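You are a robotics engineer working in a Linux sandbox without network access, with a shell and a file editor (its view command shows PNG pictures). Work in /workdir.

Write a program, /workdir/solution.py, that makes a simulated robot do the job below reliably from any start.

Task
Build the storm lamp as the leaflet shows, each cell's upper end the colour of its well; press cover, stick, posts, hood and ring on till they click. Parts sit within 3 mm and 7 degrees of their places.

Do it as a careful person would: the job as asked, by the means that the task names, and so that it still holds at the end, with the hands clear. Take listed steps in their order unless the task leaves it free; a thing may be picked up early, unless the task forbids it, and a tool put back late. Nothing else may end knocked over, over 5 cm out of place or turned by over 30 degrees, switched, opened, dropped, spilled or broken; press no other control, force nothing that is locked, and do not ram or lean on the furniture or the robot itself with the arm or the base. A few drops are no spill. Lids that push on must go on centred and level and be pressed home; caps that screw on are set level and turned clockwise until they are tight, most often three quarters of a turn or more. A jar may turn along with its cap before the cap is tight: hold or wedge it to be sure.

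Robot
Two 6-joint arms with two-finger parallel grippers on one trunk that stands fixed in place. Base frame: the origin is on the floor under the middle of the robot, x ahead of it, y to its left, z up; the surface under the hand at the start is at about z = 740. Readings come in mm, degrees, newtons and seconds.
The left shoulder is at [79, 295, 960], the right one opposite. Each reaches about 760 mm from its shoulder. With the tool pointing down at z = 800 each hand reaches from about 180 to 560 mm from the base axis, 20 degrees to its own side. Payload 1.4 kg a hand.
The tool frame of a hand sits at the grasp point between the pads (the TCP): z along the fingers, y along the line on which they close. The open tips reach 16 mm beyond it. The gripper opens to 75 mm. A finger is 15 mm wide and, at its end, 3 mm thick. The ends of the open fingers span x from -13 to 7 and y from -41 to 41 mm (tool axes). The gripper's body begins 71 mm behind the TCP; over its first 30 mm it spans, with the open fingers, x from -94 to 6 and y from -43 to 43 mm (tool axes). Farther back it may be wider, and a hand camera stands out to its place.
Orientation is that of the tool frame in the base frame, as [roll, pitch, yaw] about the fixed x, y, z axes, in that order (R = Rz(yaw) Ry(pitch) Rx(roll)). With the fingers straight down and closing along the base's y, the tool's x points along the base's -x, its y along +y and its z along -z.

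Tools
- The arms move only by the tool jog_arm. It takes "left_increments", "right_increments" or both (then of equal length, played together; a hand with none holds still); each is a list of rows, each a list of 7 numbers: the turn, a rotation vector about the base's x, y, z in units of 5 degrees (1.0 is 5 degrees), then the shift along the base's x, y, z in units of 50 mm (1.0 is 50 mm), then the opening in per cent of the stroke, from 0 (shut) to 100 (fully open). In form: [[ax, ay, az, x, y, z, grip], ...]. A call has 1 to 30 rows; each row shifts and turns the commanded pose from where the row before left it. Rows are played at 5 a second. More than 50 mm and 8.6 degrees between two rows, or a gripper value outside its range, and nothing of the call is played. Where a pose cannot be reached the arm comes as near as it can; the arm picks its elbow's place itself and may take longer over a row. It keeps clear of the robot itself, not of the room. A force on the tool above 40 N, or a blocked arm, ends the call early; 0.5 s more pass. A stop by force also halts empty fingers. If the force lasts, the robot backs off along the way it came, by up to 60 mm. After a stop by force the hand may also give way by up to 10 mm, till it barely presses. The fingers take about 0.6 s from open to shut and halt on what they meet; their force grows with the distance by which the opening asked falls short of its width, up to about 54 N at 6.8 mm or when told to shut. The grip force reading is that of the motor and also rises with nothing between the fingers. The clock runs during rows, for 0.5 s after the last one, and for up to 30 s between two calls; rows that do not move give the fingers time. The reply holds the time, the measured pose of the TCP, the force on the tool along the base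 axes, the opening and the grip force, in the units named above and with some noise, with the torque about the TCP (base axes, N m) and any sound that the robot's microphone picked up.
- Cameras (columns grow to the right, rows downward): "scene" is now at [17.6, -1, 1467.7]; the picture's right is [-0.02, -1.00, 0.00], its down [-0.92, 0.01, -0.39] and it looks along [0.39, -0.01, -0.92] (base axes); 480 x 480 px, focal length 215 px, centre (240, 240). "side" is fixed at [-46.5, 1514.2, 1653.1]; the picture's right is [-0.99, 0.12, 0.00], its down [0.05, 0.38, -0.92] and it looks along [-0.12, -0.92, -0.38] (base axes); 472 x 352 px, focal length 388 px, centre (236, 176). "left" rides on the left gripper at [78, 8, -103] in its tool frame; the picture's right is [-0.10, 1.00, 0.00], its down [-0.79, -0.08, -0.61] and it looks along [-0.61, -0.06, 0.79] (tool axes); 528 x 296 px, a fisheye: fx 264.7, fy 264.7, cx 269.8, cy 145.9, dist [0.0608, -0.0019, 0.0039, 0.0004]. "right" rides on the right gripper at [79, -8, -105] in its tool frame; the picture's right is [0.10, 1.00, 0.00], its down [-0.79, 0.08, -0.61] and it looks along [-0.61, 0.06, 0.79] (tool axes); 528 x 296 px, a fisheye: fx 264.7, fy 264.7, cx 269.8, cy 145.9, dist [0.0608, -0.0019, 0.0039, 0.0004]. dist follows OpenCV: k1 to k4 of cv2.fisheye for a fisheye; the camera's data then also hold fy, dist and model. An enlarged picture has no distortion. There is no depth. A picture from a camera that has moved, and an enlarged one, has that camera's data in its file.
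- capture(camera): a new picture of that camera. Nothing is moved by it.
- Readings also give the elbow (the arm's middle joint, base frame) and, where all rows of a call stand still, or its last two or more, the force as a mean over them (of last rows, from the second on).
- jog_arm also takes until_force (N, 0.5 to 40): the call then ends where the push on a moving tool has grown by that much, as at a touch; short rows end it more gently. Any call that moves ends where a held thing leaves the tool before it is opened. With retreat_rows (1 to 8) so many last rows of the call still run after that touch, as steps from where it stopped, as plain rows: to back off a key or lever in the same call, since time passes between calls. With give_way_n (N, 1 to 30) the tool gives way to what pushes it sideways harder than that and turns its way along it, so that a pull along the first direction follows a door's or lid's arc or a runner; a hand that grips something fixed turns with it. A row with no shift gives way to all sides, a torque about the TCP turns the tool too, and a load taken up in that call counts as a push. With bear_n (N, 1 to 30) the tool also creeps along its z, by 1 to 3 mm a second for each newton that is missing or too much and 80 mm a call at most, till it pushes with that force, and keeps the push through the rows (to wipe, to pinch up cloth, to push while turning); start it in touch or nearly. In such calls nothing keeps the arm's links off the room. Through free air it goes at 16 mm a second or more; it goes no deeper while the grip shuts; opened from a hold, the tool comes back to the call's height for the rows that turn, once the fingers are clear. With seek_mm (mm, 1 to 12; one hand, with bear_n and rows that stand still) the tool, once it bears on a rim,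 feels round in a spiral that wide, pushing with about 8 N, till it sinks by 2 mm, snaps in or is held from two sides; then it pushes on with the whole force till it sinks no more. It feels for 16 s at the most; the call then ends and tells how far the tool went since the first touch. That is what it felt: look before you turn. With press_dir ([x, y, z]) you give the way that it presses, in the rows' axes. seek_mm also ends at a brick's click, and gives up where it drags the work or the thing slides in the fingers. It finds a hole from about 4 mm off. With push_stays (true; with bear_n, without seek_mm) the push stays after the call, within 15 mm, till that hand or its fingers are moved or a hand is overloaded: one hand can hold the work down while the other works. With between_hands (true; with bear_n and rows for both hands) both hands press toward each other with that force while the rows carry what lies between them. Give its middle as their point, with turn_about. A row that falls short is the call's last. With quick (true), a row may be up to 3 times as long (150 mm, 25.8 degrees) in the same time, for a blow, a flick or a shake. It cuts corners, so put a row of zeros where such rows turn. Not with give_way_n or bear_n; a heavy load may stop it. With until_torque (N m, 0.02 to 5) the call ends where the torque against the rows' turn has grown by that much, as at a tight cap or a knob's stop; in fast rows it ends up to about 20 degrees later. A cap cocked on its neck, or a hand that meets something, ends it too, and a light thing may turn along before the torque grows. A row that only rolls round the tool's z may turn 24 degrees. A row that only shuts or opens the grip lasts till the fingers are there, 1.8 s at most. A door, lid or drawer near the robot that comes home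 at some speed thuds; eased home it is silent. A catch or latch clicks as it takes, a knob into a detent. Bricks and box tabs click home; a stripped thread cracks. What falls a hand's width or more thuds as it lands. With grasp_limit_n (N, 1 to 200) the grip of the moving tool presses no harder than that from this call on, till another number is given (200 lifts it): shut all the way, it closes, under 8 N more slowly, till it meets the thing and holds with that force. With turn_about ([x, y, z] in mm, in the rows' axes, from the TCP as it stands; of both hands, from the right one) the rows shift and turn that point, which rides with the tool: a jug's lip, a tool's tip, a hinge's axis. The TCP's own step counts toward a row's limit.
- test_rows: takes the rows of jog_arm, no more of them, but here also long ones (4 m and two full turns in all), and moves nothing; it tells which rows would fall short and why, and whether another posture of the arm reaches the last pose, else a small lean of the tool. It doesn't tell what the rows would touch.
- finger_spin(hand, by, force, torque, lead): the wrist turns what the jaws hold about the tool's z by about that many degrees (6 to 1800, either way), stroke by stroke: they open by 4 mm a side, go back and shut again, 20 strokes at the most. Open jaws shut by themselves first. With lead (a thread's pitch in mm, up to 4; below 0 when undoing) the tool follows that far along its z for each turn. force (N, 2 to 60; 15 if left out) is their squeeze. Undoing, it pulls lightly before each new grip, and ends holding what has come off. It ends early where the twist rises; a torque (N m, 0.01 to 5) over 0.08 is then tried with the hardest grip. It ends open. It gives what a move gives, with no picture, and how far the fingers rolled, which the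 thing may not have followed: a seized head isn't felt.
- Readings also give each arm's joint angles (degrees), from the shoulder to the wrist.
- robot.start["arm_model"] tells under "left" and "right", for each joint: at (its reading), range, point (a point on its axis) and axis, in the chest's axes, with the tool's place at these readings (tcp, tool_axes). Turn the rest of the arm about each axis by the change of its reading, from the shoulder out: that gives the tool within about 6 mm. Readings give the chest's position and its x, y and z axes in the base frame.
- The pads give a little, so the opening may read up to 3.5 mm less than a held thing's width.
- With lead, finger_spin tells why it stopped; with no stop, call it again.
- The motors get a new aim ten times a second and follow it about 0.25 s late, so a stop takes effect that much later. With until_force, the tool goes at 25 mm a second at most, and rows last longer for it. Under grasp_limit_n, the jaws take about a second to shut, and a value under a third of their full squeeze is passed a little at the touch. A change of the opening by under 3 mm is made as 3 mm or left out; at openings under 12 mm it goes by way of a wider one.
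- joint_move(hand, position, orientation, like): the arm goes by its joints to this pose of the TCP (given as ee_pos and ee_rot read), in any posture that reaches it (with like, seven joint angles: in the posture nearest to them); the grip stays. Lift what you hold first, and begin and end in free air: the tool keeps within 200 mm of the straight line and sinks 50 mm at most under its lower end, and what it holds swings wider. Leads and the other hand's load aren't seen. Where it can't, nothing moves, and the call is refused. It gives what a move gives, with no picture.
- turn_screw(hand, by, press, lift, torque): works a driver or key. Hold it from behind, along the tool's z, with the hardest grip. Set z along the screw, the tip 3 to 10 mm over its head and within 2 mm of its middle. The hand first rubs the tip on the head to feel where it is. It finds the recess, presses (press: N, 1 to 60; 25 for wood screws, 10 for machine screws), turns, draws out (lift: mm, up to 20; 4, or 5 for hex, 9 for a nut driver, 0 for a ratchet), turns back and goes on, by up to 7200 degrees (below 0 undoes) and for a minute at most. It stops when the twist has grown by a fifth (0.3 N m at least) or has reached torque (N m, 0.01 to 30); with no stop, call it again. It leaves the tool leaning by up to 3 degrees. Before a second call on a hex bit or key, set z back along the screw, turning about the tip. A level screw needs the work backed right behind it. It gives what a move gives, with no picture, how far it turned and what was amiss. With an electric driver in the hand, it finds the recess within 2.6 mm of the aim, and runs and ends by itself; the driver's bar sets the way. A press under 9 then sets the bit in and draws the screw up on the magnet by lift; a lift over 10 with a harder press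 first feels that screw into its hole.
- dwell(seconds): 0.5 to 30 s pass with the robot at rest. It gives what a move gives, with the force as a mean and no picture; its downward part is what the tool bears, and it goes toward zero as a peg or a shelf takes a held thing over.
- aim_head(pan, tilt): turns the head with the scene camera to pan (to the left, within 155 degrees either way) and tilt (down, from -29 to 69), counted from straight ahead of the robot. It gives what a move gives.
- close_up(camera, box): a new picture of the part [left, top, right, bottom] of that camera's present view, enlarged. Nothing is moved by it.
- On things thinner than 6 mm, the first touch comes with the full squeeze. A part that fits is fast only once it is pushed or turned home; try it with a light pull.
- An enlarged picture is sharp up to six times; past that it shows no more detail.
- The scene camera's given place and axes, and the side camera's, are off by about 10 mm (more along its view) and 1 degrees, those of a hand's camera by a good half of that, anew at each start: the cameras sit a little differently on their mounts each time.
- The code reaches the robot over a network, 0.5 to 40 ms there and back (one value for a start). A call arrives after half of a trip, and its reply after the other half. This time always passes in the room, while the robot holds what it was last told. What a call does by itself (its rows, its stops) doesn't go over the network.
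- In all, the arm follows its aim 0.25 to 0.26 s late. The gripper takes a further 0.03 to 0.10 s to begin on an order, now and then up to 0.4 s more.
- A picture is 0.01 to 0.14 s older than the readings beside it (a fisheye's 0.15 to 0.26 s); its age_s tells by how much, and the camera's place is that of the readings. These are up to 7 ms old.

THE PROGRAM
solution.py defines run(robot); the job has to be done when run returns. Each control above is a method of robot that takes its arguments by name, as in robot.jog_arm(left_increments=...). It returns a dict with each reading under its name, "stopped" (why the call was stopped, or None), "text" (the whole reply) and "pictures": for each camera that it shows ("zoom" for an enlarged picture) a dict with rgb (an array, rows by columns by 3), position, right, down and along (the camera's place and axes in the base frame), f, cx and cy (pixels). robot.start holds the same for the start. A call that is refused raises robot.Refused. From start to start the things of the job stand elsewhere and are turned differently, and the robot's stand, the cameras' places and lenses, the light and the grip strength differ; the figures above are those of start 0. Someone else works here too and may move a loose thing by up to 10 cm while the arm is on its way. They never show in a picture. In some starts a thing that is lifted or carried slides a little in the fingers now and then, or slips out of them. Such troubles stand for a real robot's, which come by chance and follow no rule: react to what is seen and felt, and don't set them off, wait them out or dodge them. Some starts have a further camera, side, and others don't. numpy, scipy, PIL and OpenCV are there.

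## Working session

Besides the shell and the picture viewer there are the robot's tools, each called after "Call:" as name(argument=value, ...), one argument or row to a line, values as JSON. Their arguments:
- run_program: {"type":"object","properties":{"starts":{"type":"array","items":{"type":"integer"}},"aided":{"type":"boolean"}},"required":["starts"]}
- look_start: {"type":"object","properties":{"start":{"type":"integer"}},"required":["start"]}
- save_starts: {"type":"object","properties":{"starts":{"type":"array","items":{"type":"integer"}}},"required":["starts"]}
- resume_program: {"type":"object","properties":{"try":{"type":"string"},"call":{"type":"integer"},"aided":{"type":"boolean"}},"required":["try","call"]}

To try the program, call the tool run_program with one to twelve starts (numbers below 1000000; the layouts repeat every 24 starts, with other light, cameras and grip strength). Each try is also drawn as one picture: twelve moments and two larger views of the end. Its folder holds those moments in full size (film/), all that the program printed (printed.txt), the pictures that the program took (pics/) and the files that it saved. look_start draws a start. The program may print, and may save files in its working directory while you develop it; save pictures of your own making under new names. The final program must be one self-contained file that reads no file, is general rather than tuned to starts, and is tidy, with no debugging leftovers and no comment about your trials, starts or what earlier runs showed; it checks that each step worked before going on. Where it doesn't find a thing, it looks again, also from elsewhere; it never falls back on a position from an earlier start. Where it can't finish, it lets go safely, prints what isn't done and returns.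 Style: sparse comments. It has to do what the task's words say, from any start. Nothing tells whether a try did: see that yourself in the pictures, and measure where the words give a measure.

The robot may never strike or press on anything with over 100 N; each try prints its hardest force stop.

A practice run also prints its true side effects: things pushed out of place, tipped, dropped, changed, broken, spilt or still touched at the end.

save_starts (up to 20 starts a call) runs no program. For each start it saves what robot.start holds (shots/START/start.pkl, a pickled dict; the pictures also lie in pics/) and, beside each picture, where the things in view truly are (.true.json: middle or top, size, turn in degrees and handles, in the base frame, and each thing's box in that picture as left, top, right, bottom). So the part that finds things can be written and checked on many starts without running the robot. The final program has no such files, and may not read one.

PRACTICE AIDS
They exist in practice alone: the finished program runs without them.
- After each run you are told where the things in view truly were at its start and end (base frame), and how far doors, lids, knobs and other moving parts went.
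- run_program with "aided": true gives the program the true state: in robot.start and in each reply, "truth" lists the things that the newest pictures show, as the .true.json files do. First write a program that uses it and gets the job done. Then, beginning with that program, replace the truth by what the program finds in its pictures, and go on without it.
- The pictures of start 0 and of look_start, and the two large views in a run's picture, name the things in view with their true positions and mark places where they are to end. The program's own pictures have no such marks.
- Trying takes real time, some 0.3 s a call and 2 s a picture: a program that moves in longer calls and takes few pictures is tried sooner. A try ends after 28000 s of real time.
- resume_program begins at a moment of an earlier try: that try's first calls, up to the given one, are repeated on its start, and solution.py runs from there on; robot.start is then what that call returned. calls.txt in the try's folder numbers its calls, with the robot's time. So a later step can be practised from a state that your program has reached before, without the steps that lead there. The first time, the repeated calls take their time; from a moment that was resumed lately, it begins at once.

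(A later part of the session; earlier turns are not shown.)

```bash
cd /workdir && cat src/f_arm.py src/g_room.py
```

```text
# ---------------------------------------------------------------- arms

JOINTS = [0, 1, 3, 4, 5, 6]
SQUARE = np.array([0.0, 0, 90, 90, 90, 0])
AXES = np.eye(3)[[2, 1, 1, 1, 0, 2]]
STIFFNESS = np.radians([80, 80, 80, 10, 10, 10])
FLEX = np.array([0, 0.05, -0.02, 0.43, 1.2, 0])
PLAY = np.array([0.17, 0.08, 0.03, 0.05, 0.09, 0.08])
SCATTER = np.array([0.12, 0.16, 0.17, 0.14, 0.12, 0.13])
DRIFT = 0.13
STROKE, TIP = 75.0, 14.0


def links(axes, points, angles):
    """How each link of a chain has moved when its joints have turned by these angles."""
    K = np.cross(np.eye(3), axes[:, None])
    a = np.radians(angles)[..., None, None]
    M = np.zeros(a.shape[:-2] + (4, 4))
    M[..., :3, :3] = np.eye(3) + np.sin(a) * K + (1 - np.cos(a)) * (K @ K)
    M[..., :3, 3] = points - (M[..., :3, :3] @ points[..., None])[..., 0]
    M[..., 3, 3] = 1
    for j in range(1, 6):
        M[..., j, :, :] = M[..., j - 1, :, :] @ M[..., j, :, :]
    return M


class Chain:
    """Kinematics from the shoulder; angles count from the posture with all axes square."""

    def __init__(self, start, side):
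        model = start["arm_model"][side]
        axes, points = unit(np.array(model["axis"])[JOINTS]), np.array(model["point"])[JOINTS]
        M = links(axes, points, SQUARE - np.array(model["at"])[JOINTS])
        self.signs = np.sign(np.einsum("jab,jb,ja->j", M[:, :3, :3], axes, AXES))
        self.low, self.high = np.sort((np.array(model["range"])[JOINTS].T - SQUARE) * self.signs, axis=0)
        self.shoulder = pose(p=points[0] + start["chest position"])
        self.points = np.array([apply(T, p) for T, p in zip(M, points)]) - points[0]
        self.points[4] = self.points[5] = self.points[5, 0], 0, self.points[4, 2]
        self.tool = pose(hand_axes(0), apply(M[5], model["tcp"]) - points[0])

    def pose(self, q):
        return links(AXES, self.points, q)[..., 5, :, :] @ self.tool

    def axes(self, q):
        M = links(AXES, self.points, q)
        return ((M[..., :3, :3] @ AXES[..., None])[..., 0],
                (M[..., :3, :3] @ self.points[..., None])[..., 0] + M[..., :3, 3], M[..., 5, :, :] @ self.tool)

    def rates(self, q, point=(0, 0, 0)):
        """Shift of a point of the tool, and the tool's turn, for a degree of each joint."""
        axes, points, T = self.axes(q)
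        return np.vstack([np.radians(np.cross(axes, apply(T, point) - points)).T, axes.T])

    def weight(self, q):
        """The torque of the arm's own weight on each joint."""
        axes, P, T = self.axes(q)
        P = np.moveaxis(P, -2, 0)
        loads = ((1, 12, (P[1] + P[2]) / 2), (2, 10, (P[2] + P[3]) / 2), (3, 7, P[4]),
                 (5, 8, (T @ [-30, 0, -100, 1])[..., :3]))
        return sum((np.arange(6) <= last) * (np.cross(np.moveaxis(centre - P, 0, -2), -force * UP) * axes).sum(-1)
                   for last, force, centre in loads) / 1000

    def angles(self, T):
        """Joint angles for tool poses; not a number where a pose is too far."""
        M = T @ inv(self.tool)
        wrist = M[..., :3, :3] @ self.points[4] + M[..., :3, 3]
        heading = np.arctan2(wrist[..., 1], wrist[..., 0])
        c, s = np.cos(heading)[..., None], np.sin(heading)[..., None]
        row0, row1 = c * M[..., 0, :3] + s * M[..., 1, :3], c * M[..., 1, :3] - s * M[..., 0, :3]
        pitch = np.arctan2(row0[..., 2], M[..., 2, 2])
        flat = self.points[:, 0] + 1j * self.points[:, 2]
        upper, fore, last = np.diff(flat[1:5])
        aim = np.hypot(wrist[..., 0], wrist[..., 1]) + 1j * wrist[..., 2] - flat[1] - last * np.exp(-1j * pitch)
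        with np.errstate(invalid="ignore"):
            bend = np.arccos((abs(aim) ** 2 - abs(upper) ** 2 - abs(fore) ** 2) / (2 * abs(upper) * abs(fore)))
            elbow = np.angle(fore / upper) + bend
            lift = np.angle((upper + fore * np.exp(-1j * elbow)) / aim)
        return np.degrees(np.stack([heading, lift, elbow, pitch - lift - elbow,
                                    -np.arcsin(np.clip(row1[..., 2], -1, 1)),
                                    np.arctan2(row1[..., 0], row1[..., 1])], -1))

    def slack(self, q):
        """Degrees to the nearest joint limit, or to the stretched elbow."""
        low = np.maximum(self.low, [-110, -90, -52, -135, -75, -180])
        return np.nan_to_num(np.minimum(q - low, self.high - q), nan=-99).min(-1)


class Arm(Body):
    """The true tool frame of one arm, and the driving of it against its friction."""

    def __init__(self, world, robot, side):
        self.robot, self.side, self.chain = robot, side, Chain(robot.start, side)
        stand = Body(world, "stand", None, nudge(self.chain.shoulder, [4, 0, -1, 0, -0.8, 0]), (7, 4, 3, 0.3, 0.3, 0.5))
        super().__init__(world, "hand", stand, np.eye(4), (1, 0.4, 0.4, 1.8, 2, 2) + (DRIFT,) * 6)
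        self.error = np.array([0, 0, 0.5] + [0.0] * 9)
        self.q, self.play, self.learnt = None, np.zeros(6), np.zeros((2, 6))
        self.unsure = variance([1] * 3 + [0.1] * 15)
        self.read(robot.start)
        self.command, self.opening, self.snaps = self.read_pose, STROKE, 0
        self.load, self.span = None, 0
        self.mount = inv(self.read_pose) @ Picture(robot.start["pictures"][side]).read
        self.camera = Body(world, "camera", self, self.mount, (3.5, 3.5, 7, 0.6, 0.6, 0.6))

    def correct(self, d):
        self.error += d
        q = self.q + self.bias(self.q) + self.play
        self.T, J = self.chain.pose(q), self.chain.rates(q)
        self.rates = np.tile(np.vstack([self.T[:3, :3].T @ J[:3], self.T[:3, :3].T @ J[3:]]), 2)

    def bias(self, q):
        return self.error[:6] + self.error[6:] + FLEX * self.chain.weight(q)

    def read(self, reply, path=()):
        side, chain = self.side, self.chain
        self.read_pose = pose(Rotation.from_euler("xyz", reply[side + "_ee_rot"], degrees=True).as_matrix(),
                              reply[side + "_ee_pos"])
        self.width = reply[side + "_width"]
        self.force = np.array(reply.get(side + "_mean force", reply[side + "_contact_force"]))
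        q = (np.array(reply[side + "_joint angles"])[JOINTS] - SQUARE) * chain.signs
        q += np.linalg.pinv(chain.rates(q)[:3]) @ (self.read_pose - chain.shoulder @ chain.pose(q))[:3, 3]
        self.follow(q, path)

    def follow(self, q, path=()):
        """The joints have gone along a path to the readings q: take up their play and drift."""
        steps = np.diff([q if self.q is None else self.q, *path, q], axis=0)
        for d in steps:
            self.play = np.clip(self.play - d, -PLAY, PLAY)
        moved, P = np.abs(steps).sum(0), self.world.P
        keep, cols = np.exp(-moved / 15), np.arange(6, 12) + self.cols.start
        P[cols] *= keep[:, None]
        P[:, cols] *= keep
        P[cols, cols] += DRIFT ** 2 * (1 - keep ** 2) + 0.04 ** 2 * np.minimum(1, moved / 0.3)
        self.error[6:] *= keep
        self.q = q
        self.correct(0)

    def posture(self, T):
        """The joint readings at which the tool truly has these poses."""
        q = self.chain.angles(inv(self.parent.T) @ T)
        return q - self.bias(q) - self.play

    def pose_at(self, q):
        return self.parent.T @ self.chain.pose(q + self.bias(q) + self.play)

    def lag(self, q, way):
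        """How far the command must lead joints that move this way (0: that are to rest)."""
        weight = self.chain.weight(q)
        friction = [0.53, 0.39, 0.34, 0.72, 0.8, 0.79] + np.abs(weight) * [0, 0.12, 0.125, 0.3, 0.2, 0.2]
        sag = [0, -0.07, -0.1, 0.12, 0, 0] + weight * [0, -0.01, -0.02, -0.23, -0.97, -0.3]
        return sag + self.learnt[0] + way * (friction + self.learnt[1])

    def rows(self, commands):
        """The rows that take the commanded pose through these joint commands."""
        rows, last = [], self.command
        for T in self.chain.shoulder @ self.chain.pose(np.array(commands)):
            shift, spin = T[:3, 3] - last[:3, 3], turn_of(T[:3, :3] @ last[:3, :3].T)
            n = int(max(norm(shift) / 48, norm(spin) / 8.3)) + 1
            rows += [[*map(float, spin / n / 5), *map(float, shift / n / 50), self.opening / STROKE * 100]] * n
            last = T
        return rows, last

    def commands(self, path, push=None):
        steps = np.diff([self.q, *path], axis=0)
        ways = np.sign(steps) * (np.abs(steps).sum(0) > 0.06)
        commands = np.array(path) + self.lag(np.array(path), ways)
        if push:
            force, point = push
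            torque = np.degrees(self.chain.rates(path[-1], point)[:3].T @ force) / 1000
            commands += np.linspace(0, 1, len(path) + 1)[1:, None] * torque / STIFFNESS
        return commands, ways[-1]

    def allowed(self, path):
        """Whether the robot's own check lets the arm take this path."""
        commands = self.commands(path)[0]
        rows = self.rows(commands[::-1][::len(path) // 24 + 1][::-1])[0]
        return "every row" in self.robot.test_rows(**{self.side + "_increments": rows[:30]})["text"]

    def jog(self, rows, path=(), **options):
        """Play rows; returns the reply's text, and whether all of them were played."""
        text = ""
        for i in range(0, len(rows), 30):
            reply = self.robot.jog_arm(**{self.side + "_increments": rows[i:i + 30]}, **options)
            text += reply["text"]
            whole = not reply["stopped"] and "out of reach" not in reply["text"]
            if not whole:
                break
        self.read(reply, path if whole else ())
        self.snaps += "snap" in text
        if not whole:
            self.command = self.read_pose
            self.unsure[:6, :6] += variance([3, 3, 3, 0.8, 0.8, 0.8])
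        if self.load is not None and self.opening == 0 and self.width < self.span / 2 - 1:
            part, self.load = self.load, None
            part.attach(None)
            raise Astray(part)
        return text, whole

    def drive(self, path, push=None, learn=True):
        """Follow a path of joint readings, at its end with a force on a point of the tool."""
        commands, way = self.commands(path, push)
        ease = [] if push else [path[-1] + self.lag(path[-1], 0)]
        rows, self.command = self.rows([*commands, *[commands[-1]] * 3, *ease])
        text, whole = self.jog(rows, path)
        if not whole and not push:
            raise Trouble("the %s arm was stopped" % self.side)
        if learn and not push and way.any():
            self.learn(np.clip(path[-1] - self.q, -0.7, 0.7), way)
        return text

    def learn(self, short, way):
        """Correct the commanded pose, the sag and the friction by how far the joints have fallen short."""
        H = np.hstack([np.linalg.pinv(self.chain.rates(self.q)), np.eye(6), np.diag(way)])[way != 0]
        P = self.unsure + variance([0.12] * 3 + [0.005] * 3 + [0.02] * 6 + [0.005] * 6)
        gain = P @ H.T @ np.linalg.inv(H @ P @ H.T + 0.04 * np.eye(len(H)))
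        d, self.unsure = gain @ short[way != 0], P - gain @ H @ P
        self.command = pose(turn(-d[3:6]) @ self.command[:3, :3], self.command[:3, 3] - d[:3])
        self.learnt = self.learnt * [[0.99], [1]] + d[6:].reshape(2, 6)

    def relax(self):
        self.drive([self.q] * 2, learn=False)

    def straight(self, T, pace=6):
        """The path of a straight move of the tool to T, at pace mm a row."""
        here = self.place()
        d = gap(here, T)
        n = int(max(norm(d[:3]) / pace, norm(d[3:]) / 4)) + 2
        path = self.posture(np.array([nudge(here, d * (k + 1) / n) for k in range(n)]))
        if self.chain.slack(path).min() < min(1, self.chain.slack(self.q) - 0.5):
            raise Trouble("out of the %s arm's reach" % self.side)
        return path

    def move(self, T, pace=6, **options):
        return self.drive(self.straight(T, pace), **options)

    def trim(self, T, point, slack, tries=5):
        """Bring a point of the tool onto its place at T by the fewest joints; slack per axis in mm and degrees."""
        for attempt in range(tries + 1):
            here = self.place()
            miss = np.r_[apply(T, point) - apply(here, point), turn_of(T[:3, :3] @ here[:3, :3].T)] / slack
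            if norm(miss) < 1 or attempt == tries:
                return attempt
            J, options = self.chain.rates(self.q, point) / np.array(slack)[:, None], []
            for use in itertools.product((0, 1), repeat=6):
                A = J * use
                d = np.linalg.solve(A.T @ A + 0.02 * np.eye(6), A.T @ miss)
                if any(use) and (np.abs(d) > 0.07).sum() == sum(use):
                    options.append((norm(miss - A @ d) ** 2 + ((A * SCATTER) ** 2).sum(), d))
            if not options:
                return attempt
            d = min(options, key=lambda option: option[0])[1]
            d += (self.play + np.sign(d) * PLAY) * (d != 0)
            self.drive([self.q + d / 2, self.q + d])

    def grip(self, opening, force=200):
        self.opening = min(opening, STROKE)
        self.jog([[0] * 6 + [self.opening / STROKE * 100]] * (7 if opening == 0 else 4), grasp_limit_n=force)


# ---------------------------------------------------------------- keeping clear

# Balls that cover a finger (z, thickness, the x of each), the gripper and the links (link, x, z, radius).
FINGER = ((12.5, 3.2, (5.5, 1, -3.8)), (7, 4.5, (4.2, -2.5, -9.5)), (1, 6, (2.5, -6, -15)), (-8, 8.5, (1, -11, -22)),
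          (-18, 12, (0, -15, -29)), (-30, 16, (-2, -20, -38)), (-45, 22, (-4, -28, -52)), (-60, 26, (-6, -32, -58, -80)))
GRIPPER = ([(x, y, -86, 22) for x in (-12, -44, -76) for y in (-28, 0, 28)] + [(-44, 0, z, 34) for z in (-120, -160)]
           + [(87, 0, -113, 28), (50, 0, -125, 16), (15, 0, -128, 16)])
LINKS = ([(1, 20, z, 48) for z in (120, 180, 240, 305)] + [(2, x, 365, 46) for x in (60, 110, 160, 210, 265)]
         + [(3, 305, 335, 34), (3, 333, 291, 40), (4, 265, 310, 34)])
# Balls round a hand that the robot itself keeps off its body.
GUARD = np.array([(x, s * y, z, r) for s in (1, -1) for x, y, z, r in (
    (5, 41, 10, 16), (-14, 20, -9, 39), (8, 53, -31, 14), (1, 52, -58, 26), (-51, 49, -81, 31), (-92, 61, -61, 17),
    (-44, 0, -140, 43), (72, 10, -107, 28), (107, 13, -127, 9))])


def hidden_by_robot(eyes, points):
    """Whether the robot's plate is in the line from each eye to each point."""
    return eyes[..., 0] + (points - eyes)[..., 0] * np.clip((895 - eyes[..., 2]) / (points - eyes)[..., 2], 0, 1) < 160


def prism(T, x, y, length, width, radius, low, high):
    return inv(T @ at(x, y, (low + high) / 2)), np.array([length, width, (high - low) / 2]), radius


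def bulk(body, T=None):
    return [prism(body.place() if T is None else T, *piece) for piece in BULK[body.kind]]


def distances(points, prisms):
    """From each point to the nearest prism."""
    best = np.full(points.shape[:-1], 200.0)
    for T, half, radius in prisms:
        d = np.abs(points @ T[:3, :3].T + T[:3, 3]) - half
        flat = np.hypot(np.maximum(d[..., 0], 0), np.maximum(d[..., 1], 0))
        flat += np.minimum(np.maximum(d[..., 0], d[..., 1]), 0) - radius
        best = np.minimum(best, np.hypot(np.maximum(flat, 0), np.maximum(d[..., 2], 0))
                          + np.minimum(np.maximum(flat, d[..., 2]), 0))
    return best


def hand_balls(opening):
    return np.array([(x, s * (opening + thick) / 2, z, thick / 2) for z, thick, xs in FINGER for x in xs for s in (1, -1)]
                    + GRIPPER)


def part_balls(kind, T):
    balls = []
    for x, y, length, _, radius, low, high in BULK[kind]:
        r = min(radius, 5, (high - low) / 2)
        around = np.arange(0, 2 * np.pi, 2 * np.pi / max(1, int(radius / 3) * (radius > r) + 3 * (radius > r)))
        balls += [(x + dx + (radius - r) * np.cos(a), y + (radius - r) * np.sin(a), z, r)
                  for z in np.linspace(low + r, high - r, int((high - low) / 22) + 2)
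                  for a in around for dx in {-length, length}]
    balls = np.array(balls)
    return np.c_[apply(T, balls[:, :3]), balls[:, 3]]


def arm_balls(arm, q, held=None):
    """Centres in the room, and radii, of the balls that cover an arm in these postures."""
    if held is None:
        held = hand_balls(max(arm.width, arm.opening))
        if arm.load is not None:
            held = np.vstack([held, part_balls(arm.load.kind, arm.load.T)])
    M = arm.parent.T @ links(AXES, arm.chain.points, q + arm.error[:6])
    hand = np.swapaxes((M[..., 5, :, :] @ arm.chain.tool)[..., :3, :] @ np.c_[held[:, :3], np.ones(len(held))].T, -1, -2)
    rest = np.stack([(M[..., link, :3, :] @ [x, 0, z, 1]) for link, x, z, _ in LINKS], -2)
    return np.concatenate([hand, rest], -2), np.r_[held[:, 3], [ball[3] for ball in LINKS]]


def apart(balls, others, least=4):
    """Room between two arms; the robot itself keeps all but their fingers well apart."""
    (A, a), (B, b) = balls, others
    A, a, B, b = A[..., a > least, :], a[a > least], B[b > least], b[b > least]
    d = np.sqrt(np.maximum((A ** 2).sum(-1)[..., None] + (B ** 2).sum(-1) - 2 * A @ B.T, 0))
    return (d - (a + 8 * (a > 15))[:, None] - b - 8 * (b > 15)).min((-1, -2))


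def even_path(chain, corners, pace):
    """Postures along straight joint moves, about pace mm apart, closer at the ends; and the length."""
    fine = np.vstack([np.linspace(a, b, 12)[:-1] for a, b in zip(corners, corners[1:])] + [corners[-1]])
    steps = np.maximum(np.linalg.norm(np.diff(chain.pose(fine)[:, :3, 3], axis=0), axis=1),
                       6 * np.abs(np.diff(fine, axis=0)).max(1))
    s = np.r_[0, np.cumsum(steps + 1e-6)]
    t = np.linspace(0, 1, int(1.3 * s[-1] / pace) + 4)
    t = (t - 0.6 * np.sin(2 * np.pi * t) / (2 * np.pi)) * s[-1]
    return np.stack([np.interp(t, s, joint) for joint in fine.T], 1), s[-1]


class Room:
    """The arms, the parts and the furniture, and safe ways between them."""

    def __init__(self, robot):
        self.robot, self.world = robot, World()
        self.arms = [Arm(self.world, robot, side) for side in ("left", "right")]
        self.parts, self.attempt = [], 0
        self.area, self.reached, self.leaflet = None, [], None
        self.furnish()
        self.random = np.random.default_rng(0)

    def other(self, arm):
        return self.arms[arm is self.arms[0]]

    def furnish(self, reached=()):
        """The table, the robot and the unseen room round it; the leaflets behind the parts; whatever is beside them."""
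        self.furniture = [prism(at(), 500, 0, 1500, 1500, 0, TABLE - 200, TABLE), prism(at(), -50, 0, 200, 400, 0, 830, 893),
                          prism(at(), 10, 0, 0, 0, 45, 893, 1500), prism(at(), -630, 0, 500, 1500, 0, 0, 2000)]
        self.furniture += [prism(at(), -370, y, 500, 500, 0, 0, 2000) for y in (910, -910)]
        if self.area is None:
            self.furniture += [prism(at(), 500, 0, 1500, 1500, 0, TABLE, TABLE + 140),
                               prism(at(), 650, 0, 200, 1500, 0, TABLE, 1020)]
            return
        self.reached += list(reached)
        bounds = np.vstack([self.area, *self.reached])
        (_, right), (far, left) = bounds.min(0), bounds.max(0)
        foot = at(far + 18, self.leaflet, TABLE)
        self.furniture += [prism(foot @ pose(turn([0, 30, 0])), 50, 0, 50, 250, 0, 0, 315)]
        self.furniture += [prism(foot @ pose(turn([0, 6, 0])), 112, y, 100, 400, 0, 0, 274) for y in (585, -585)]
        self.furniture += [prism(at(z=TABLE), 400, y, 400, 200, 0, 0, 85) for y in (left + 235, right - 235)]

    def get(self, *kinds):
        return [part for part in self.parts if part.kind in kinds]

    def obstacles(self, *skip):
        return self.furniture + [piece for part in self.parts if part not in skip and part.parent not in self.arms
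                                 for piece in bulk(part)]

    def clearance(self, arm, q, obstacles, held=None):
        """Room to the obstacles, and to the margin that the robot keeps between a hand and its own body."""
        centres, radii = arm_balls(arm, q, held)
        T = arm.chain.shoulder @ arm.chain.pose(q)
        guard = GUARD[:, :3] @ np.swapaxes(T[..., :3, :3], -1, -2) + T[..., None, :3, 3]
        body = [prism(arm.chain.shoulder, 0, 0, 0, 0, 50, 0, 120), prism(at(), -50, 0, 200, 400, 0, 798, 854)]
        return np.minimum((distances(centres, obstacles) - radii).min(-1), (distances(guard, body) - GUARD[:, 3]).min(-1) - 8)

    def elbow_room(self, arm, q, held=None):
        other = self.other(arm)
        return apart(arm_balls(arm, q, held), arm_balls(other, other.q))

    def raised(self, arm, q, height):
        """A posture that holds the tool higher, leaning and drawn in where it must be."""
        T = arm.pose_at(q)
        out = turn([0, 0, q[0]])
        for lean, back in ((0, 0), (10, 10), (20, 20), (30, 30), (45, 40), (60, 50)):
            high = arm.posture(pose(turn(-lean * out[:, 1]) @ T[:3, :3], T[:3, 3] + height * UP - back * out[:, 0]))
            if arm.chain.slack(high) > 5:
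                return high
        return q

    def routes(self, arm, goal):
        heights = (0, 35, 70, 110, 160)
        ups, downs = ([q] + [self.raised(arm, q, h) for h in heights[1:]] for q in (arm.q, goal))
        ways = [[arm.q, up, down, goal] for up in ups for down in downs]
        yield from sorted(ways, key=lambda way: even_path(arm.chain, way, 100)[1])
        for count in range(300):
            up, down = (side[self.random.integers(4)] for side in (ups, downs))
            vias = up + (down - up) * np.sort(self.random.random(1 + count % 2))[:, None]
            vias += self.random.normal([0, -12, -5, -10, 0, 0], [18, 15, 15, 20, 12, 20], vias.shape)
            if arm.chain.slack(vias).min() > 5:
                yield [arm.q, up, *vias, down, goal]

    def level_routes(self, arm, goal):
        """Ways that keep a carried part level and low: straight or round something, rising at once or late."""
        A, B = arm.place() @ arm.load.T, arm.pose_at(goal) @ arm.load.T
        a, b, spin = A[:3, 3], B[:3, 3], turn_of(B @ inv(A))
        along, far = unit(b - a)[:2], norm((b - a)[:2])
        heights = {round(z) for z in (a[2], b[2], *(min(a[2], b[2]) + np.array([12, 28, 50]))) if z > min(a[2], b[2]) - 1}
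        for z, aside, late in itertools.product(heights, (0, 35, -35, 70, -70, 110, -110), (0, 95)):
            if far > 1.2 * (abs(aside) + late) and (not late or z < b[2] - 10):
                top, end = max(z, b[2]), b[:2] - late * unit(along)
                middle = (a[:2] + end) / 2 + aside * unit(along)[::-1] * [1, -1]
                corners = np.array([a, [*a[:2], z], [*middle, z], [*end, z], [*end, top], [*b[:2], top], b])
                points = np.vstack([np.linspace(p, q, int(norm(q - p) / 30) + 2)[1:] for p, q in zip(corners, corners[1:])])
                gone = np.cumsum(np.linalg.norm(np.diff([a, *points], axis=0) * [1, 1, 0.2], axis=1) + 1e-3)
                q = arm.posture(np.array([pose(turn(spin * s) @ A[:3, :3], p) for p, s in zip(points, gone / gone[-1])]) @ inv(arm.load.T))
                if arm.chain.slack(q).min() > 3 and np.abs(np.diff([arm.q, *q], axis=0)).max() < 60:
                    yield [arm.q, *q[:-1], goal]

    def plan_travel(self, arm, goal):
        """A clear path with room to spare: with a load low and slow, else over the tops of loose parts."""
        if arm.chain.slack(goal) < 0:
            return None
        obstacles, found, loaded = self.obstacles(), [], arm.load is not None
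        level = list(self.level_routes(arm, goal)) if loaded else []
        for count, corners in enumerate(itertools.chain(level, self.routes(arm, goal)), -len(level)):
            path, length = even_path(arm.chain, corners, 12)
            centres, radii = arm_balls(arm, path)
            room = np.minimum(self.clearance(arm, path, obstacles), self.elbow_room(arm, path))
            low = (centres[..., 2] - radii).min(-1) - TABLE

            def lack(have, most, rate, axes):
                ends = [have[end] + rate * np.linalg.norm((centres - centres[end])[:, 0, :axes], axis=1) for end in (0, -1)]
                return max(0, (np.minimum(most, np.minimum(*ends)) - have).max() - 2)

            if lack(room, 9, 0.1, 3) == 0:
                risk = 40 * lack(room, 22, 0.3, 3) + (0 if loaded else 10 * lack(low, 95, 0.8, 2))
                found.append((length * (low.mean() / 40 + (count >= 0) if loaded else 1) + risk, count, corners))
                if count >= 0 and risk < 30 or count > 30 and len(found) > 5:
                    break
        for _, _, corners in sorted(found)[:4]:
            path = even_path(arm.chain, corners, 16 if loaded else 36)[0][1:]
            if arm.allowed(path):
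                return path

    def travel(self, arm, goal, *later):
        """Take an arm to a posture, first parking the other one if it is in the way there or later."""
        if arm.chain.slack(np.array([goal, *later])).min() < 0:
            raise Trouble("out of the %s arm's reach" % arm.side)
        needed = np.array([goal, *later, *(np.linspace(arm.q, goal, 8) if arm.load else ())])
        path = self.plan_travel(arm, goal) if self.elbow_room(arm, needed).min() > (30 if arm.load else 5) else None
        if path is None:
            self.park(self.other(arm))
            path = self.plan_travel(arm, goal)
        if path is None:
            raise Trouble("no clear way for the %s arm" % arm.side)
        arm.drive(path)

    def park(self, arm):
        """Take an arm to its own side, if need be after the other one."""
        for one in (arm, self.other(arm), arm):
            out = np.sign(one.parent.T[1, 3])
            paths = (self.plan_travel(one, np.array([out * heading, 0, -8, -20, 0, 0])) for heading in (10, -10, 30))
            path = next((path for path in paths if path is not None), None)
            if path is not None:
                one.drive(path)
                if one is arm:
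                    return
        raise Trouble("the %s arm cannot get out of the way" % arm.side)
```

```bash
cd /workdir && cat src/h_eyes.py src/i_find.py
```

```text
# ---------------------------------------------------------------- looking

class Eyes(Room):
    """Pictures of the hand cameras, fitted into the filter."""

    def __init__(self, robot):
        super().__init__(robot)
        self.lens = {}
        rest = robot.dwell(seconds=2)
        for arm in self.arms:
            arm.read(rest)
            self.lens[arm] = Picture(robot.capture(camera=arm.side)["pictures"][arm.side])
            arm.mount = arm.camera.T = inv(arm.chain.shoulder @ arm.chain.pose(arm.q)) @ self.lens[arm].read

    def picture(self, arm, point=None, radius=0):
        """The whole view, or an enlarged one of radius mm round a point of the room."""
        if point is None:
            pic = Picture(self.robot.capture(camera=arm.side)["pictures"][arm.side])
        else:
            lens, P = self.lens[arm], apply(inv(arm.camera.place()), point)
            half = int(np.clip(lens.f * np.arctan(radius / norm(P)), 44, 147))
            x, y = np.clip(lens.pixel(P), half, lens.limit - half).astype(int).tolist()
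            reply = self.robot.close_up(camera=arm.side, box=[x - half, y - half, x + half, y + half])
            pic = Picture(reply["pictures"]["zoom"])
        arm.follow(arm.chain.angles(inv(arm.chain.shoulder) @ pic.read @ inv(arm.mount)))
        pic.arm = arm
        return pic

    def scenery(self, camera, *skip):
        """What may hide a part from a camera."""
        things = [(part.shape, part.place(camera)) for part in self.parts if part not in skip]
        things.append((SHAPES["robot"], inv(camera.place())))
        return things + [(hand_shape(round(arm.width), True), arm.place(camera)) for arm in self.arms if arm not in skip]

    def match(self, pic, shape, T, doubt, others):
        """The best fit of a shape near the pose T; None where the picture should not show it."""
        edges = Edges(pic, shape, T, others)
        if len(edges.u) < 14:
            return None
        J = edges.rates()
        blur, start = np.sqrt(((J @ doubt) * J).sum(1).mean()), T
        if blur > 3.5:
            draws = self.random.multivariate_normal(np.zeros(6), doubt, int(min(24, 2 * blur)))
            guesses = [T] + [nudge(T, 1.3 * d) for d in draws]
            start = search(pic, shape, guesses, 2.5 * blur * edges.mm, others)[0][1]
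        return refine(pic, shape, T, np.linalg.inv(6 * doubt), others, np.clip(1.5 * blur, 2, 4), start)

    def sense(self, pic, body, least=0.15):
        """Fit one body in a picture and correct the filter. Returns the score, or None if it is out of view."""
        camera, is_hand = pic.arm.camera, body in self.arms
        shape = hand_shape(round(body.width), False) if is_hand else body.shape
        T, others = body.place(camera), self.scenery(camera, body)
        sight = self.match(pic, shape, T, body.doubt(camera) + variance([0.6, 0.6, 0.6, 0.4, 0.4, 0.4]), others)
        if sight is None:
            return None
        if sight.score < 0.22 and not is_hand:
            wider = self.match(pic, shape, T, body.doubt(camera) + variance([2.5, 2.5, 2.5, 2, 2, 2]), others)
            sight = wider if wider.score > 1.25 * sight.score else sight
        if sight.score >= least:
            self.take_in(pic, body, sight)
        self.note(pic, body, shape, T, sight)
        return sight.score

    def take_in(self, pic, body, sight):
        """Correct the filter by a fit; a clear fit in an unexpected place means that the part has moved."""
        camera, line = pic.arm.camera, inv(sight.T)[:3, 3]
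        error = variance([0.15, 0.15, 0.15, 0.2, 0.2, 0.2]) * (9 if body in self.arms else 1)
        error[:3, :3] += np.outer(line, line) * 0.007 ** 2
        info = np.linalg.solve(np.eye(6) + sight.info @ error, sight.info)
        sight.surprise = body.surprise(camera, sight.T, info)
        if sight.surprise > 20 and sight.score > 0.24 and body not in self.arms:
            level = body.level()
            moved = np.abs(gap(body.place(camera) @ level, sight.T @ level))
            body.loosen(moved * (1 if body.parent else [1, 1, 0, 0, 0, 1]), level)
        body.observe(camera, sight.T, info / max(1, body.surprise(camera, sight.T, info) / 20))

    def note(self, *args):
        pass

    def say(self, *words):
        pass

    def look(self, arm, point, radius, *bodies, least=0.15):
        pic = self.picture(arm, point, radius)
        return [self.sense(pic, body, least) for body in bodies]

    def visible(self, arm, T, points):
        """What share of the points the arm's camera sees from each pose of the tool."""
        other, cameras = self.other(arm), T @ arm.camera.T
        eyes, rays = cameras[:, None, :3, 3], points - cameras[:, None, :3, 3]
        seen = self.lens[arm].shows(self.lens[arm].pixel(rays @ cameras[:, :3, :3]), 8) & ~hidden_by_robot(eyes, points)
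        own = hand_shape(round(arm.opening), True).cast(arm.camera.T[:3, 3], unit(rays @ T[:, :3, :3]).reshape(-1, 3))[0]
        seen &= np.isinf(own).reshape(seen.shape)
        centres, radii = arm_balls(other, other.q, hand_balls(other.width))
        lengths, offsets = np.linalg.norm(rays, axis=2), centres - eyes
        along = unit(rays) @ np.swapaxes(offsets, 1, 2)
        seen &= ~(((offsets ** 2).sum(2)[:, None] - along ** 2 < radii ** 2) & (along < lengths[..., None])).any(2)
        return seen.mean(1)

    def viewpoints(self, arm, points, distance, side=None, later=()):
        """Clear postures from which the arm's camera sees these points, best first.

        With side, it looks across that direction; later are postures that the other arm will take.
        """
        n, draw, other, middle = 4000, self.random.uniform, self.other(arm), points.mean(0)
        heading = np.degrees(np.arctan2(*(middle - arm.parent.T[:3, 3])[1::-1]))
        R = Rotation.from_euler("ZY", np.c_[heading + draw(-100, 100, n), draw(-50, 20, n)], degrees=True).as_matrix()
        T = np.tile(np.eye(4), (n, 1, 1))
        T[:, :3, :3] = R = R @ hand_axes(0)
        sights = unit(np.c_[-np.tan(np.radians(draw(20, 48, n))), draw(-0.9, 0.9, n), np.ones(n)])
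        reach = distance * draw(1, 2, n)
        T[:, :3, 3] = middle - (R @ (arm.mount[:3, 3] + sights * reach[:, None])[..., None])[..., 0]
        q = arm.posture(T)
        ok = arm.chain.slack(q) > 6
        q, T, reach = q[ok], T[ok], reach[ok]
        lines = unit(middle - (T @ arm.camera.T)[:, :3, 3])
        cost = reach / distance + np.abs(q - arm.q).max(1) / 150 + 5 * (1 - self.visible(arm, T, points))
        if side is None:
            cost += 3 * (lines[:, 2] + 0.87) ** 2
        else:
            cost += 2 * (lines @ unit(side * [1, 1, 0])) ** 2 + 6 * (lines[:, 2] + 0.42) ** 2
        found, hand = [], hand_balls(arm.opening)
        for batch in np.array_split(np.argsort(cost), len(q) // 150 + 1):
            balls = arm_balls(arm, q[batch], hand)
            room = np.min([self.clearance(arm, q[batch], self.obstacles(), hand)]
                          + [apart(balls, arm_balls(other, p)) - 5 for p in (other.q, *later)], axis=0)
            found += [(cost[i] + max(0, 28 - r) / 15, i) for i, r in zip(batch, room) if r > 12]
            if len(found) > 20:
                break
        self.say("view", len(found), min(found)[0] if found else None)
        return [q[i] for _, i in sorted(found)]

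    def view(self, arm, points, distance, side=None, later=()):
        arm.opening = 4
        for q in self.viewpoints(arm, np.array(points), distance, side, later)[:3]:
            path = self.plan_travel(arm, q)
            if path is not None:
                arm.drive(path)
                return True
        return False


# ---------------------------------------------------------------- finding the parts

SPOTS = np.array([(x, y) for y in (-120, 40, 200, -280, 360, -440) for x in (390, 230, 550)], float)
SHIFTS = (0, 0), (-50, 70), (60, -70)


def patch(spot, half=80, height=TABLE + 20):
    return np.array([[spot[0] + x, spot[1] + y, height] for x in (-half, 0, half) for y in (-half, 0, half)])


def overlap(kind, T, other):
    balls = part_balls(kind, T)
    return (distances(np.vstack([balls[:, :3], apply(T, SHAPES[kind].middle)]), bulk(other))).min() < 0


class Finder(Eyes):
    """The search for the parts on the table."""

    def looker(self, point, swap):
        """Choose an empty hand to look at a point, and take the other one out of its way."""
        central = abs(point[1]) < 200
        arm = self.arms[int(point[1] < 0) ^ bool(swap and central)]
        arm = arm if arm.load is None else self.other(arm)
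        if central and abs(self.other(arm).place()[1, 3]) < 250:
            self.park(self.other(arm))
        return arm

    def explore(self, spots, swap=False):
        """Visit spots of the table in turn; yields an enlarged picture of each."""
        spots = list(map(tuple, spots))
        while spots:
            first = spots[0]
            arm = self.looker(first, swap)
            self.view(arm, patch(first), 300)
            for spot in list(spots):
                eye = arm.camera.place()[:3, 3]
                if spot == first or (norm(eye[:2] - spot) < eye[2] - TABLE
                                     and self.visible(arm, arm.place()[None], patch(spot))[0] > 0.85):
                    spots.remove(spot)
                    yield spot, self.picture(arm, [*spot, TABLE + 20], 150)

    def over_board(self, point):
        return any(distances(np.array([*point[:2], TABLE + 5]), bulk(board)) < 0 for board in self.get("board"))

    def sockets(self, kind):
        """Where the board can hold a part upright."""
        return [apply(board.place(), [x, y, z]) for board in self.get("board") for x, y, r, z in HOLES
                if 0 < r - SHAPES[kind].radius < 1.5]

    def floor(self, kind, point, lying=False):
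        """The height at which a part rests at a point; None where it cannot stand."""
        if kind == "board" or not self.over_board(point):
            return TABLE
        return TABLE + 18 if lying else next((p[2] for p in self.sockets(kind) if norm(p[:2] - point[:2]) < 12), None)

    def sightings(self, pic, spot, kind, rest, others, span=1):
        """The likeliest places near a spot for a part that rests in this way: (merit, sight, pose on the table)."""
        shape, camera, lying = SHAPES[kind], pic.arm.camera, lies(kind, rest)
        middle, eye = apply(rest, shape.middle), camera.place()[:3, 3]
        yaws = range(0, 360, 24) if lying else {"board": (-10, 0, 10), "base": (0, 22, 45, 67)}.get(kind, (0,))

        def stood(point, yaw):
            return at(*point[:2], self.floor(kind, point, lying) or TABLE, yaw) @ rest

        def slide(point, yaws, reach):
            guesses = [inv(camera.place()) @ stood(point, yaw) for yaw in yaws]
            if Edges(pic, shape, guesses[0], others, 12).share < 0.45:
                return 0, point, 0
            score, T = search(pic, shape, guesses, reach, others)[0]
            T = camera.place() @ T
            ray = apply(T, shape.middle) - eye
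            height = apply(stood(point, 0), shape.middle)[2]
            return score, eye + ray * (height - eye[2]) / ray[2] - middle, yaw_of(T @ inv(rest))

        steps = np.arange(-span, span + 1) * 70
        rough, found = [slide(np.add(spot, d), yaws, 42) for d in itertools.product(steps, steps)], []
        rough = sorted([r for r in rough if self.floor(kind, r[1], lying)], key=lambda r: -r[0])[:3]
        held = [slide(p, (0,), 9) for p in self.sockets(kind) if not lying and norm(p[:2] - spot) < 42 + 110 * span]
        flipped = [(score, point, yaw + 180) for score, point, yaw in rough if lying]
        for score, point, yaw in held + rough + flipped:
            if score < 0.04 or any(norm(point[:2] - T[:2, 3]) < 15 and T[:3, 2] @ stood(point, yaw)[:3, 2] > 0.8 for _, _, T in found):
                continue
            fine = yaw + np.arange(-12, 13, 3) if lying or kind == "board" else range(0, 360, 6) if kind in KEYED else (0,)
            T = stood(*slide(point, fine, 10)[1:])
            D = inv(camera.place()) @ T
            A, B = adjoint(inv(D)), adjoint(pose(T[:3, :3].T, shape.middle))
            doubt = A @ camera.doubt() @ A.T + B @ variance([4, 4, 2, 1, 1, 5]) @ B.T
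            sight = refine(pic, shape, D, np.linalg.inv(doubt), others)
            share = Edges(pic, shape, sight.T, others).share
            found.append((sight.score * min(1, share / 0.75), sight, T))
        return sorted(found, key=lambda find: -find[0])

    def strays(self, pic, spot, kind, heights):
        """The likeliest poses near a spot for a part that has fallen onto or against something: (merit, pose)."""
        shape, camera = SHAPES[kind], pic.arm.camera
        C, hands, others = camera.place(), self.scenery(camera, *self.parts), self.scenery(camera)
        rests = [pose(turn([0, 0, yaw]) @ turn([tilt, 0, 0])) @ pose(p=-shape.middle)
                 for tilt, count in ((0, 1), (22, 6), (45, 10), (68, 14), (90, 15)) for yaw in np.arange(count) * 360 / count]
        rough, found = [], []
        for x, y, z in itertools.product((-70, 0, 70), (-70, 0, 70), heights):
            guesses = [inv(C) @ at(spot[0] + x, spot[1] + y, z + shape.size / 2) @ rest for rest in rests]
            if Edges(pic, shape, guesses[0], hands, 12).share > 0.45:
                rough += search(pic, shape, guesses, 42, hands, 2)
        twins = [(part.shape, inv(part.place(camera))) for part in self.get(*(CELLS if kind in CELLS else [kind]))]
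        for _, T in sorted(rough, key=lambda find: -find[0]):
            line = apply(T, shape.middle)
            if len(found) < 10 and all(twin.cast(S[:3, 3], unit(S[:3, :3] @ line)[None])[1] < 0 for twin, S in twins):
                A = adjoint(pose(T[:3, :3].T @ swing(UP, line), shape.middle))
                sight = Sight(T)
                for share in (1, 0.4):
                    doubt = A @ variance(share * np.array([3, 3, 14, 8, 8, 8])) @ A.T
                    sight = self.match(pic, shape, sight.T, doubt, others) or Sight(T)
                found.append((sight.score * min(1, Edges(pic, shape, sight.T, others).share / 0.6), C @ sight.T))
        return sorted(found, key=lambda find: -find[0])

    def admit(self, pic, kind, merit, sight, T):
        """Take a sighting into the map, unless something better explains that place."""
        rivals = [part for part in self.parts if "board" not in (kind, part.kind) and overlap(kind, T, part)
                  or kind == part.kind and norm(gap(part.T, T)[:3]) < (1000 if kind == "board" else 42)]
        part = next((part for part in rivals if part.kind == kind and abs(gap(part.T, T)[3:]).max() < 10
                     and norm(gap(part.T, T)[:3]) < 42), None)
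        if any(rival.merit > merit for rival in rivals if rival is not part):
            return
        self.parts = [one for one in self.parts if one not in rivals]
        part = part or Body(self.world, kind, None, T, [0] * 6)
        if part not in rivals or part.merit < min(merit, 0.4):
            self.stand(part, T, 20)
        part.merit = max(part.merit, merit)
        self.parts.append(part)
        if merit > 0.4:
            self.take_in(pic, part, sight)

    def taken(self, kind, T, part, hollow=()):
        return kind != "board" and any(overlap(kind, T, one) for one in self.parts
                                       if one is not part and one.kind not in ("board", *hollow))

    def stand(self, part, T, spread):
        part.put(None, T, [0] * 6)
        loose = 3 if self.over_board(T[:3, 3]) and part.kind != "board" or lies(part.kind, T) else 0.2
        part.loosen([spread, spread, loose / 2, loose, loose, 6], part.level())

    def scan(self, pic, spot, kinds):
        for group in [kind for kind in kinds if kind == "board"], [kind for kind in kinds if kind != "board"]:
            finds = []
            for kind in group:
                others = self.scenery(pic.arm.camera, *[part for part in self.parts if "board" == kind or "board" != part.kind])
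                rest = LYING[kind] if kind == "ring" else at()
                finds += [(kind, *find) for find in self.sightings(pic, spot, kind, rest, others, 1 + (kind == "board"))]
            for find in sorted(finds, key=lambda find: -find[1]):
                if find[1] > 0.24:
                    self.admit(pic, *find)
        self.parts = [part for part in self.parts if self.floor(part.kind, part.T[:3, 3], lies(part.kind, part.T))]

    def missing(self):
        return [kind for kind, count in COUNTS.items() if len(self.get(kind)) < count]

    def survey(self):
        """Look for the parts that are missing, each time from elsewhere; whether all are found."""
        for arm in self.arms:
            arm.grip(40)
            self.look(arm, apply(arm.place(), -10 * UP), 65, arm)
        for spot, pic in self.explore(SPOTS + SHIFTS[self.attempt % 3], self.attempt % 2):
            self.scan(pic, spot, self.missing() if self.attempt else COUNTS)
            if self.attempt and not self.missing():
                break
        self.say("survey", [(part.kind, round(part.merit, 2)) for part in self.parts])
        for kind, count in COUNTS.items():
            for part in sorted(self.get(kind), key=lambda part: -part.merit):
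                if not part.sure and sum(one.sure for one in self.get(kind)) < count:
                    part.sure = part.merit > 0.45 and kind not in ("base", "cover", "ring") or self.inspect(part)
                if not part.sure:
                    self.parts.remove(part)
        return not self.missing()

    def chart(self):
        """Add what stands in the board, and bound the work area."""
        board, = self.get("board")
        self.root, = self.get("base")
        self.area = np.vstack([part_balls(part.kind, part.T)[:, :2] for part in self.parts if part is not board]
                              + [apply(board.T, box((-125, 125), (-65, 65), (0,)))[:, :2]])
        for kind, (x, y, _, z) in zip(("post", "post", "stick"), (HOLES[4], HOLES[5], HOLES[7])):
            self.parts.append(Body(self.world, kind, board, at(x, y, z), [0.5, 0.5, 0.5, 1, 1, 1]))
            self.parts[-1].attach(None)
        self.leaflet = board.T[1, 3] - 155
        self.furnish()

    def close_looks(self, points, size, steep=2):
        """Yields enlarged pictures of some points of the room, each from another side."""
        middle = np.mean(points, axis=0)
        for attempt in range(4):
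            arm = self.looker(middle, attempt % 2)
            if self.view(arm, points, 200 + size, self.random.normal(size=3) if attempt >= steep else None):
                yield self.picture(arm, middle, size + 40)

    def inspect(self, part):
        """Make sure of a loose part from close by, and of which way round it is."""
        shape, T = part.shape, part.place()
        middle, lying = apply(T, shape.middle), lies(part.kind, T)
        rest = LYING[part.kind] if lying else at()
        for pic in self.close_looks(patch(middle, shape.size), shape.size):
            others = self.scenery(pic.arm.camera, part)
            finds = [(*find, kind) for kind in (CELLS if part.kind in CELLS and not lying else [part.kind])
                     for find in self.sightings(pic, middle[:2], kind, rest, others, 0)]
            merit, sight, T, kind = max(finds, key=lambda find: find[0], default=(0, None, None, None))
            self.say("inspect", part.kind, [round(find[0], 2) for find in finds], kind)
            if merit > 0.27 and kind == part.kind and not self.taken(kind, T, part):
                part.merit = merit
                self.stand(part, T, 10)
                self.take_in(pic, part, sight)
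                if part.kind not in MARKS or self.read_marks(pic, part):
                    return True
        return False

    def pin_down(self, part, T):
        """Make sure, from several sides, of a part that rests askew or on something."""
        shape, good, turned = part.shape, 0, part.kind not in ("cover", "hood")
        part.put(None, T, [8] * 6, pose(p=shape.middle))
        middle = apply(T, shape.middle)
        for count, pic in enumerate(self.close_looks(patch(middle, shape.size, middle[2]), shape.size, 1)):
            camera = pic.arm.camera
            if (self.sense(pic, part, 0.22) or 0) > 0.25:
                good += 1
                if not turned:
                    T, others = part.place(camera), self.scenery(camera, part)
                    yaw = max(range(0, 180, 5), key=lambda yaw: search(pic, shape, [T @ at(yaw=yaw)], 1, others)[0][0])
                    part.attach(None, at(yaw=yaw))
                    part.loosen([0, 0, 0, 0, 0, 4])
                    self.sense(pic, part)
                    turned = part.kind not in MARKS or self.read_marks(pic, part)
            self.say("pin", part.kind, good, part.place()[:3, 3], tilt_of(part.place()))
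            if good > 1 and turned or good < count:
                break
        balls = part_balls(part.kind, part.place())
        return (good > 1 and turned and (balls[:, 2] - balls[:, 3]).min() > TABLE - 7
                and not self.taken(part.kind, part.place(), part, ("base", "cover", "hood", "globe")))

    def read_marks(self, pic, part):
        """Turn the base or the cover to where its key or arrow shows, and read the wells' colours."""
        camera, (mark, period) = pic.arm.camera, MARKS[part.kind]
        others, scores = self.scenery(camera, part), {}
        for yaw in range(0, 360, period):
            T = part.place(camera) @ at(yaw=yaw)
            sight = refine(pic, mark, T, [0.3] * 5 + [1], others + [(part.shape, T)], 2)
            scores[yaw] = sight.score
        second, best = sorted(scores, key=scores.get)[-2:]
        self.say("marks", part.kind, {k: round(v, 2) for k, v in scores.items()})
        if scores[best] < max(0.25, scores[second] + 0.15):
            return False
        part.attach(None, at(yaw=best))
        if part.kind == "base":
            around = np.radians(np.arange(0, 360, 10))
            rim = np.c_[14.5 * np.cos(around), 14.5 * np.sin(around), 33.7 + 0 * around]
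            pixels = [pic.pixel(apply(part.place(camera) @ at(x, y), rim)).clip(0, pic.limit).astype(int) for x, y in WELLS]
            red = np.array([pic.kinds[u[:, 1], u[:, 0], STUFF["R"]].mean() for u in pixels])
            self.say("wells", red * 10)
            if np.diff(np.sort(red))[1] < 0.12:
                return False
            self.wells = ["R" if value > np.median(red) else "K" for value in red]
            part.shape = base_shape(self.wells)
        return True

    def recognise(self, pic, spot, part, heights):
        """Whether a missing part is near a spot: standing, lying, or fallen onto something at one of these heights."""
        kind, others = part.kind, self.scenery(pic.arm.camera)
        rests = [rest for rest in (at(), LYING.get(kind))[kind == "ring":] if rest is not None]

        def resting(spot, span):
            finds = [(merit, T) for rest in rests for merit, _, T in self.sightings(pic, spot, kind, rest, others, span)
                     if not self.taken(kind, T, part)]
            return max(finds, key=lambda find: find[0], default=(0, None))

        merit, T = resting(spot, 1)
        fallen = self.strays(pic, spot, kind, heights)[:1] if merit < 0.4 and kind not in ("board", "base") else []
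        for _, S in fallen:
            merit, T = max((merit, T), resting(apply(S, part.shape.middle)[:2], 0), key=lambda find: find[0])
        self.say("find", kind, np.array(spot), merit, *[v for m, S in fallen for v in (m, S[:3, 3], tilt_of(S))])
        fallen = [(worth, S) for worth, S in fallen if worth > 0.27]
        if any(0.8 * worth > merit and self.pin_down(part, S) for worth, S in fallen):
            return True
        if merit > 0.26:
            self.stand(part, T, 10)
            if self.inspect(part):
                return True
        return any(0.8 * worth <= merit and self.pin_down(part, S) for worth, S in fallen)

    def find(self, part):
        """Look for a part that has moved or fallen, from where it last was outwards."""
        last = apply(part.place(), part.shape.middle)[:2]
        low, high = self.area.min(0) - 110, self.area.max(0) + 110
        self.parts.remove(part)
        try:
            for attempt, shift in enumerate(SHIFTS[:2]):
                spots = sorted([s for s in SPOTS + shift if (s > low).all() and (s < high).all()], key=lambda s: norm(s - last))
                for spot, pic in self.explore([last] + spots, attempt):
                    tops = [apply(one.place(), BULK[one.kind][0][-1] * UP) for one in self.get("base", "cover", "globe", "hood")]
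                    highest = max([top[2] for top in tops if norm(top[:2] - spot) < 150], default=TABLE)
                    if self.recognise(pic, spot, part, np.arange(TABLE + 5, highest + 25, 40)):
                        return self.furnish(part_balls(part.kind, part.place())[:, :2] if part.kind != "board" else ())
            raise Trouble("the %s is lost" % part.kind)
        finally:
            self.parts.append(part)
```

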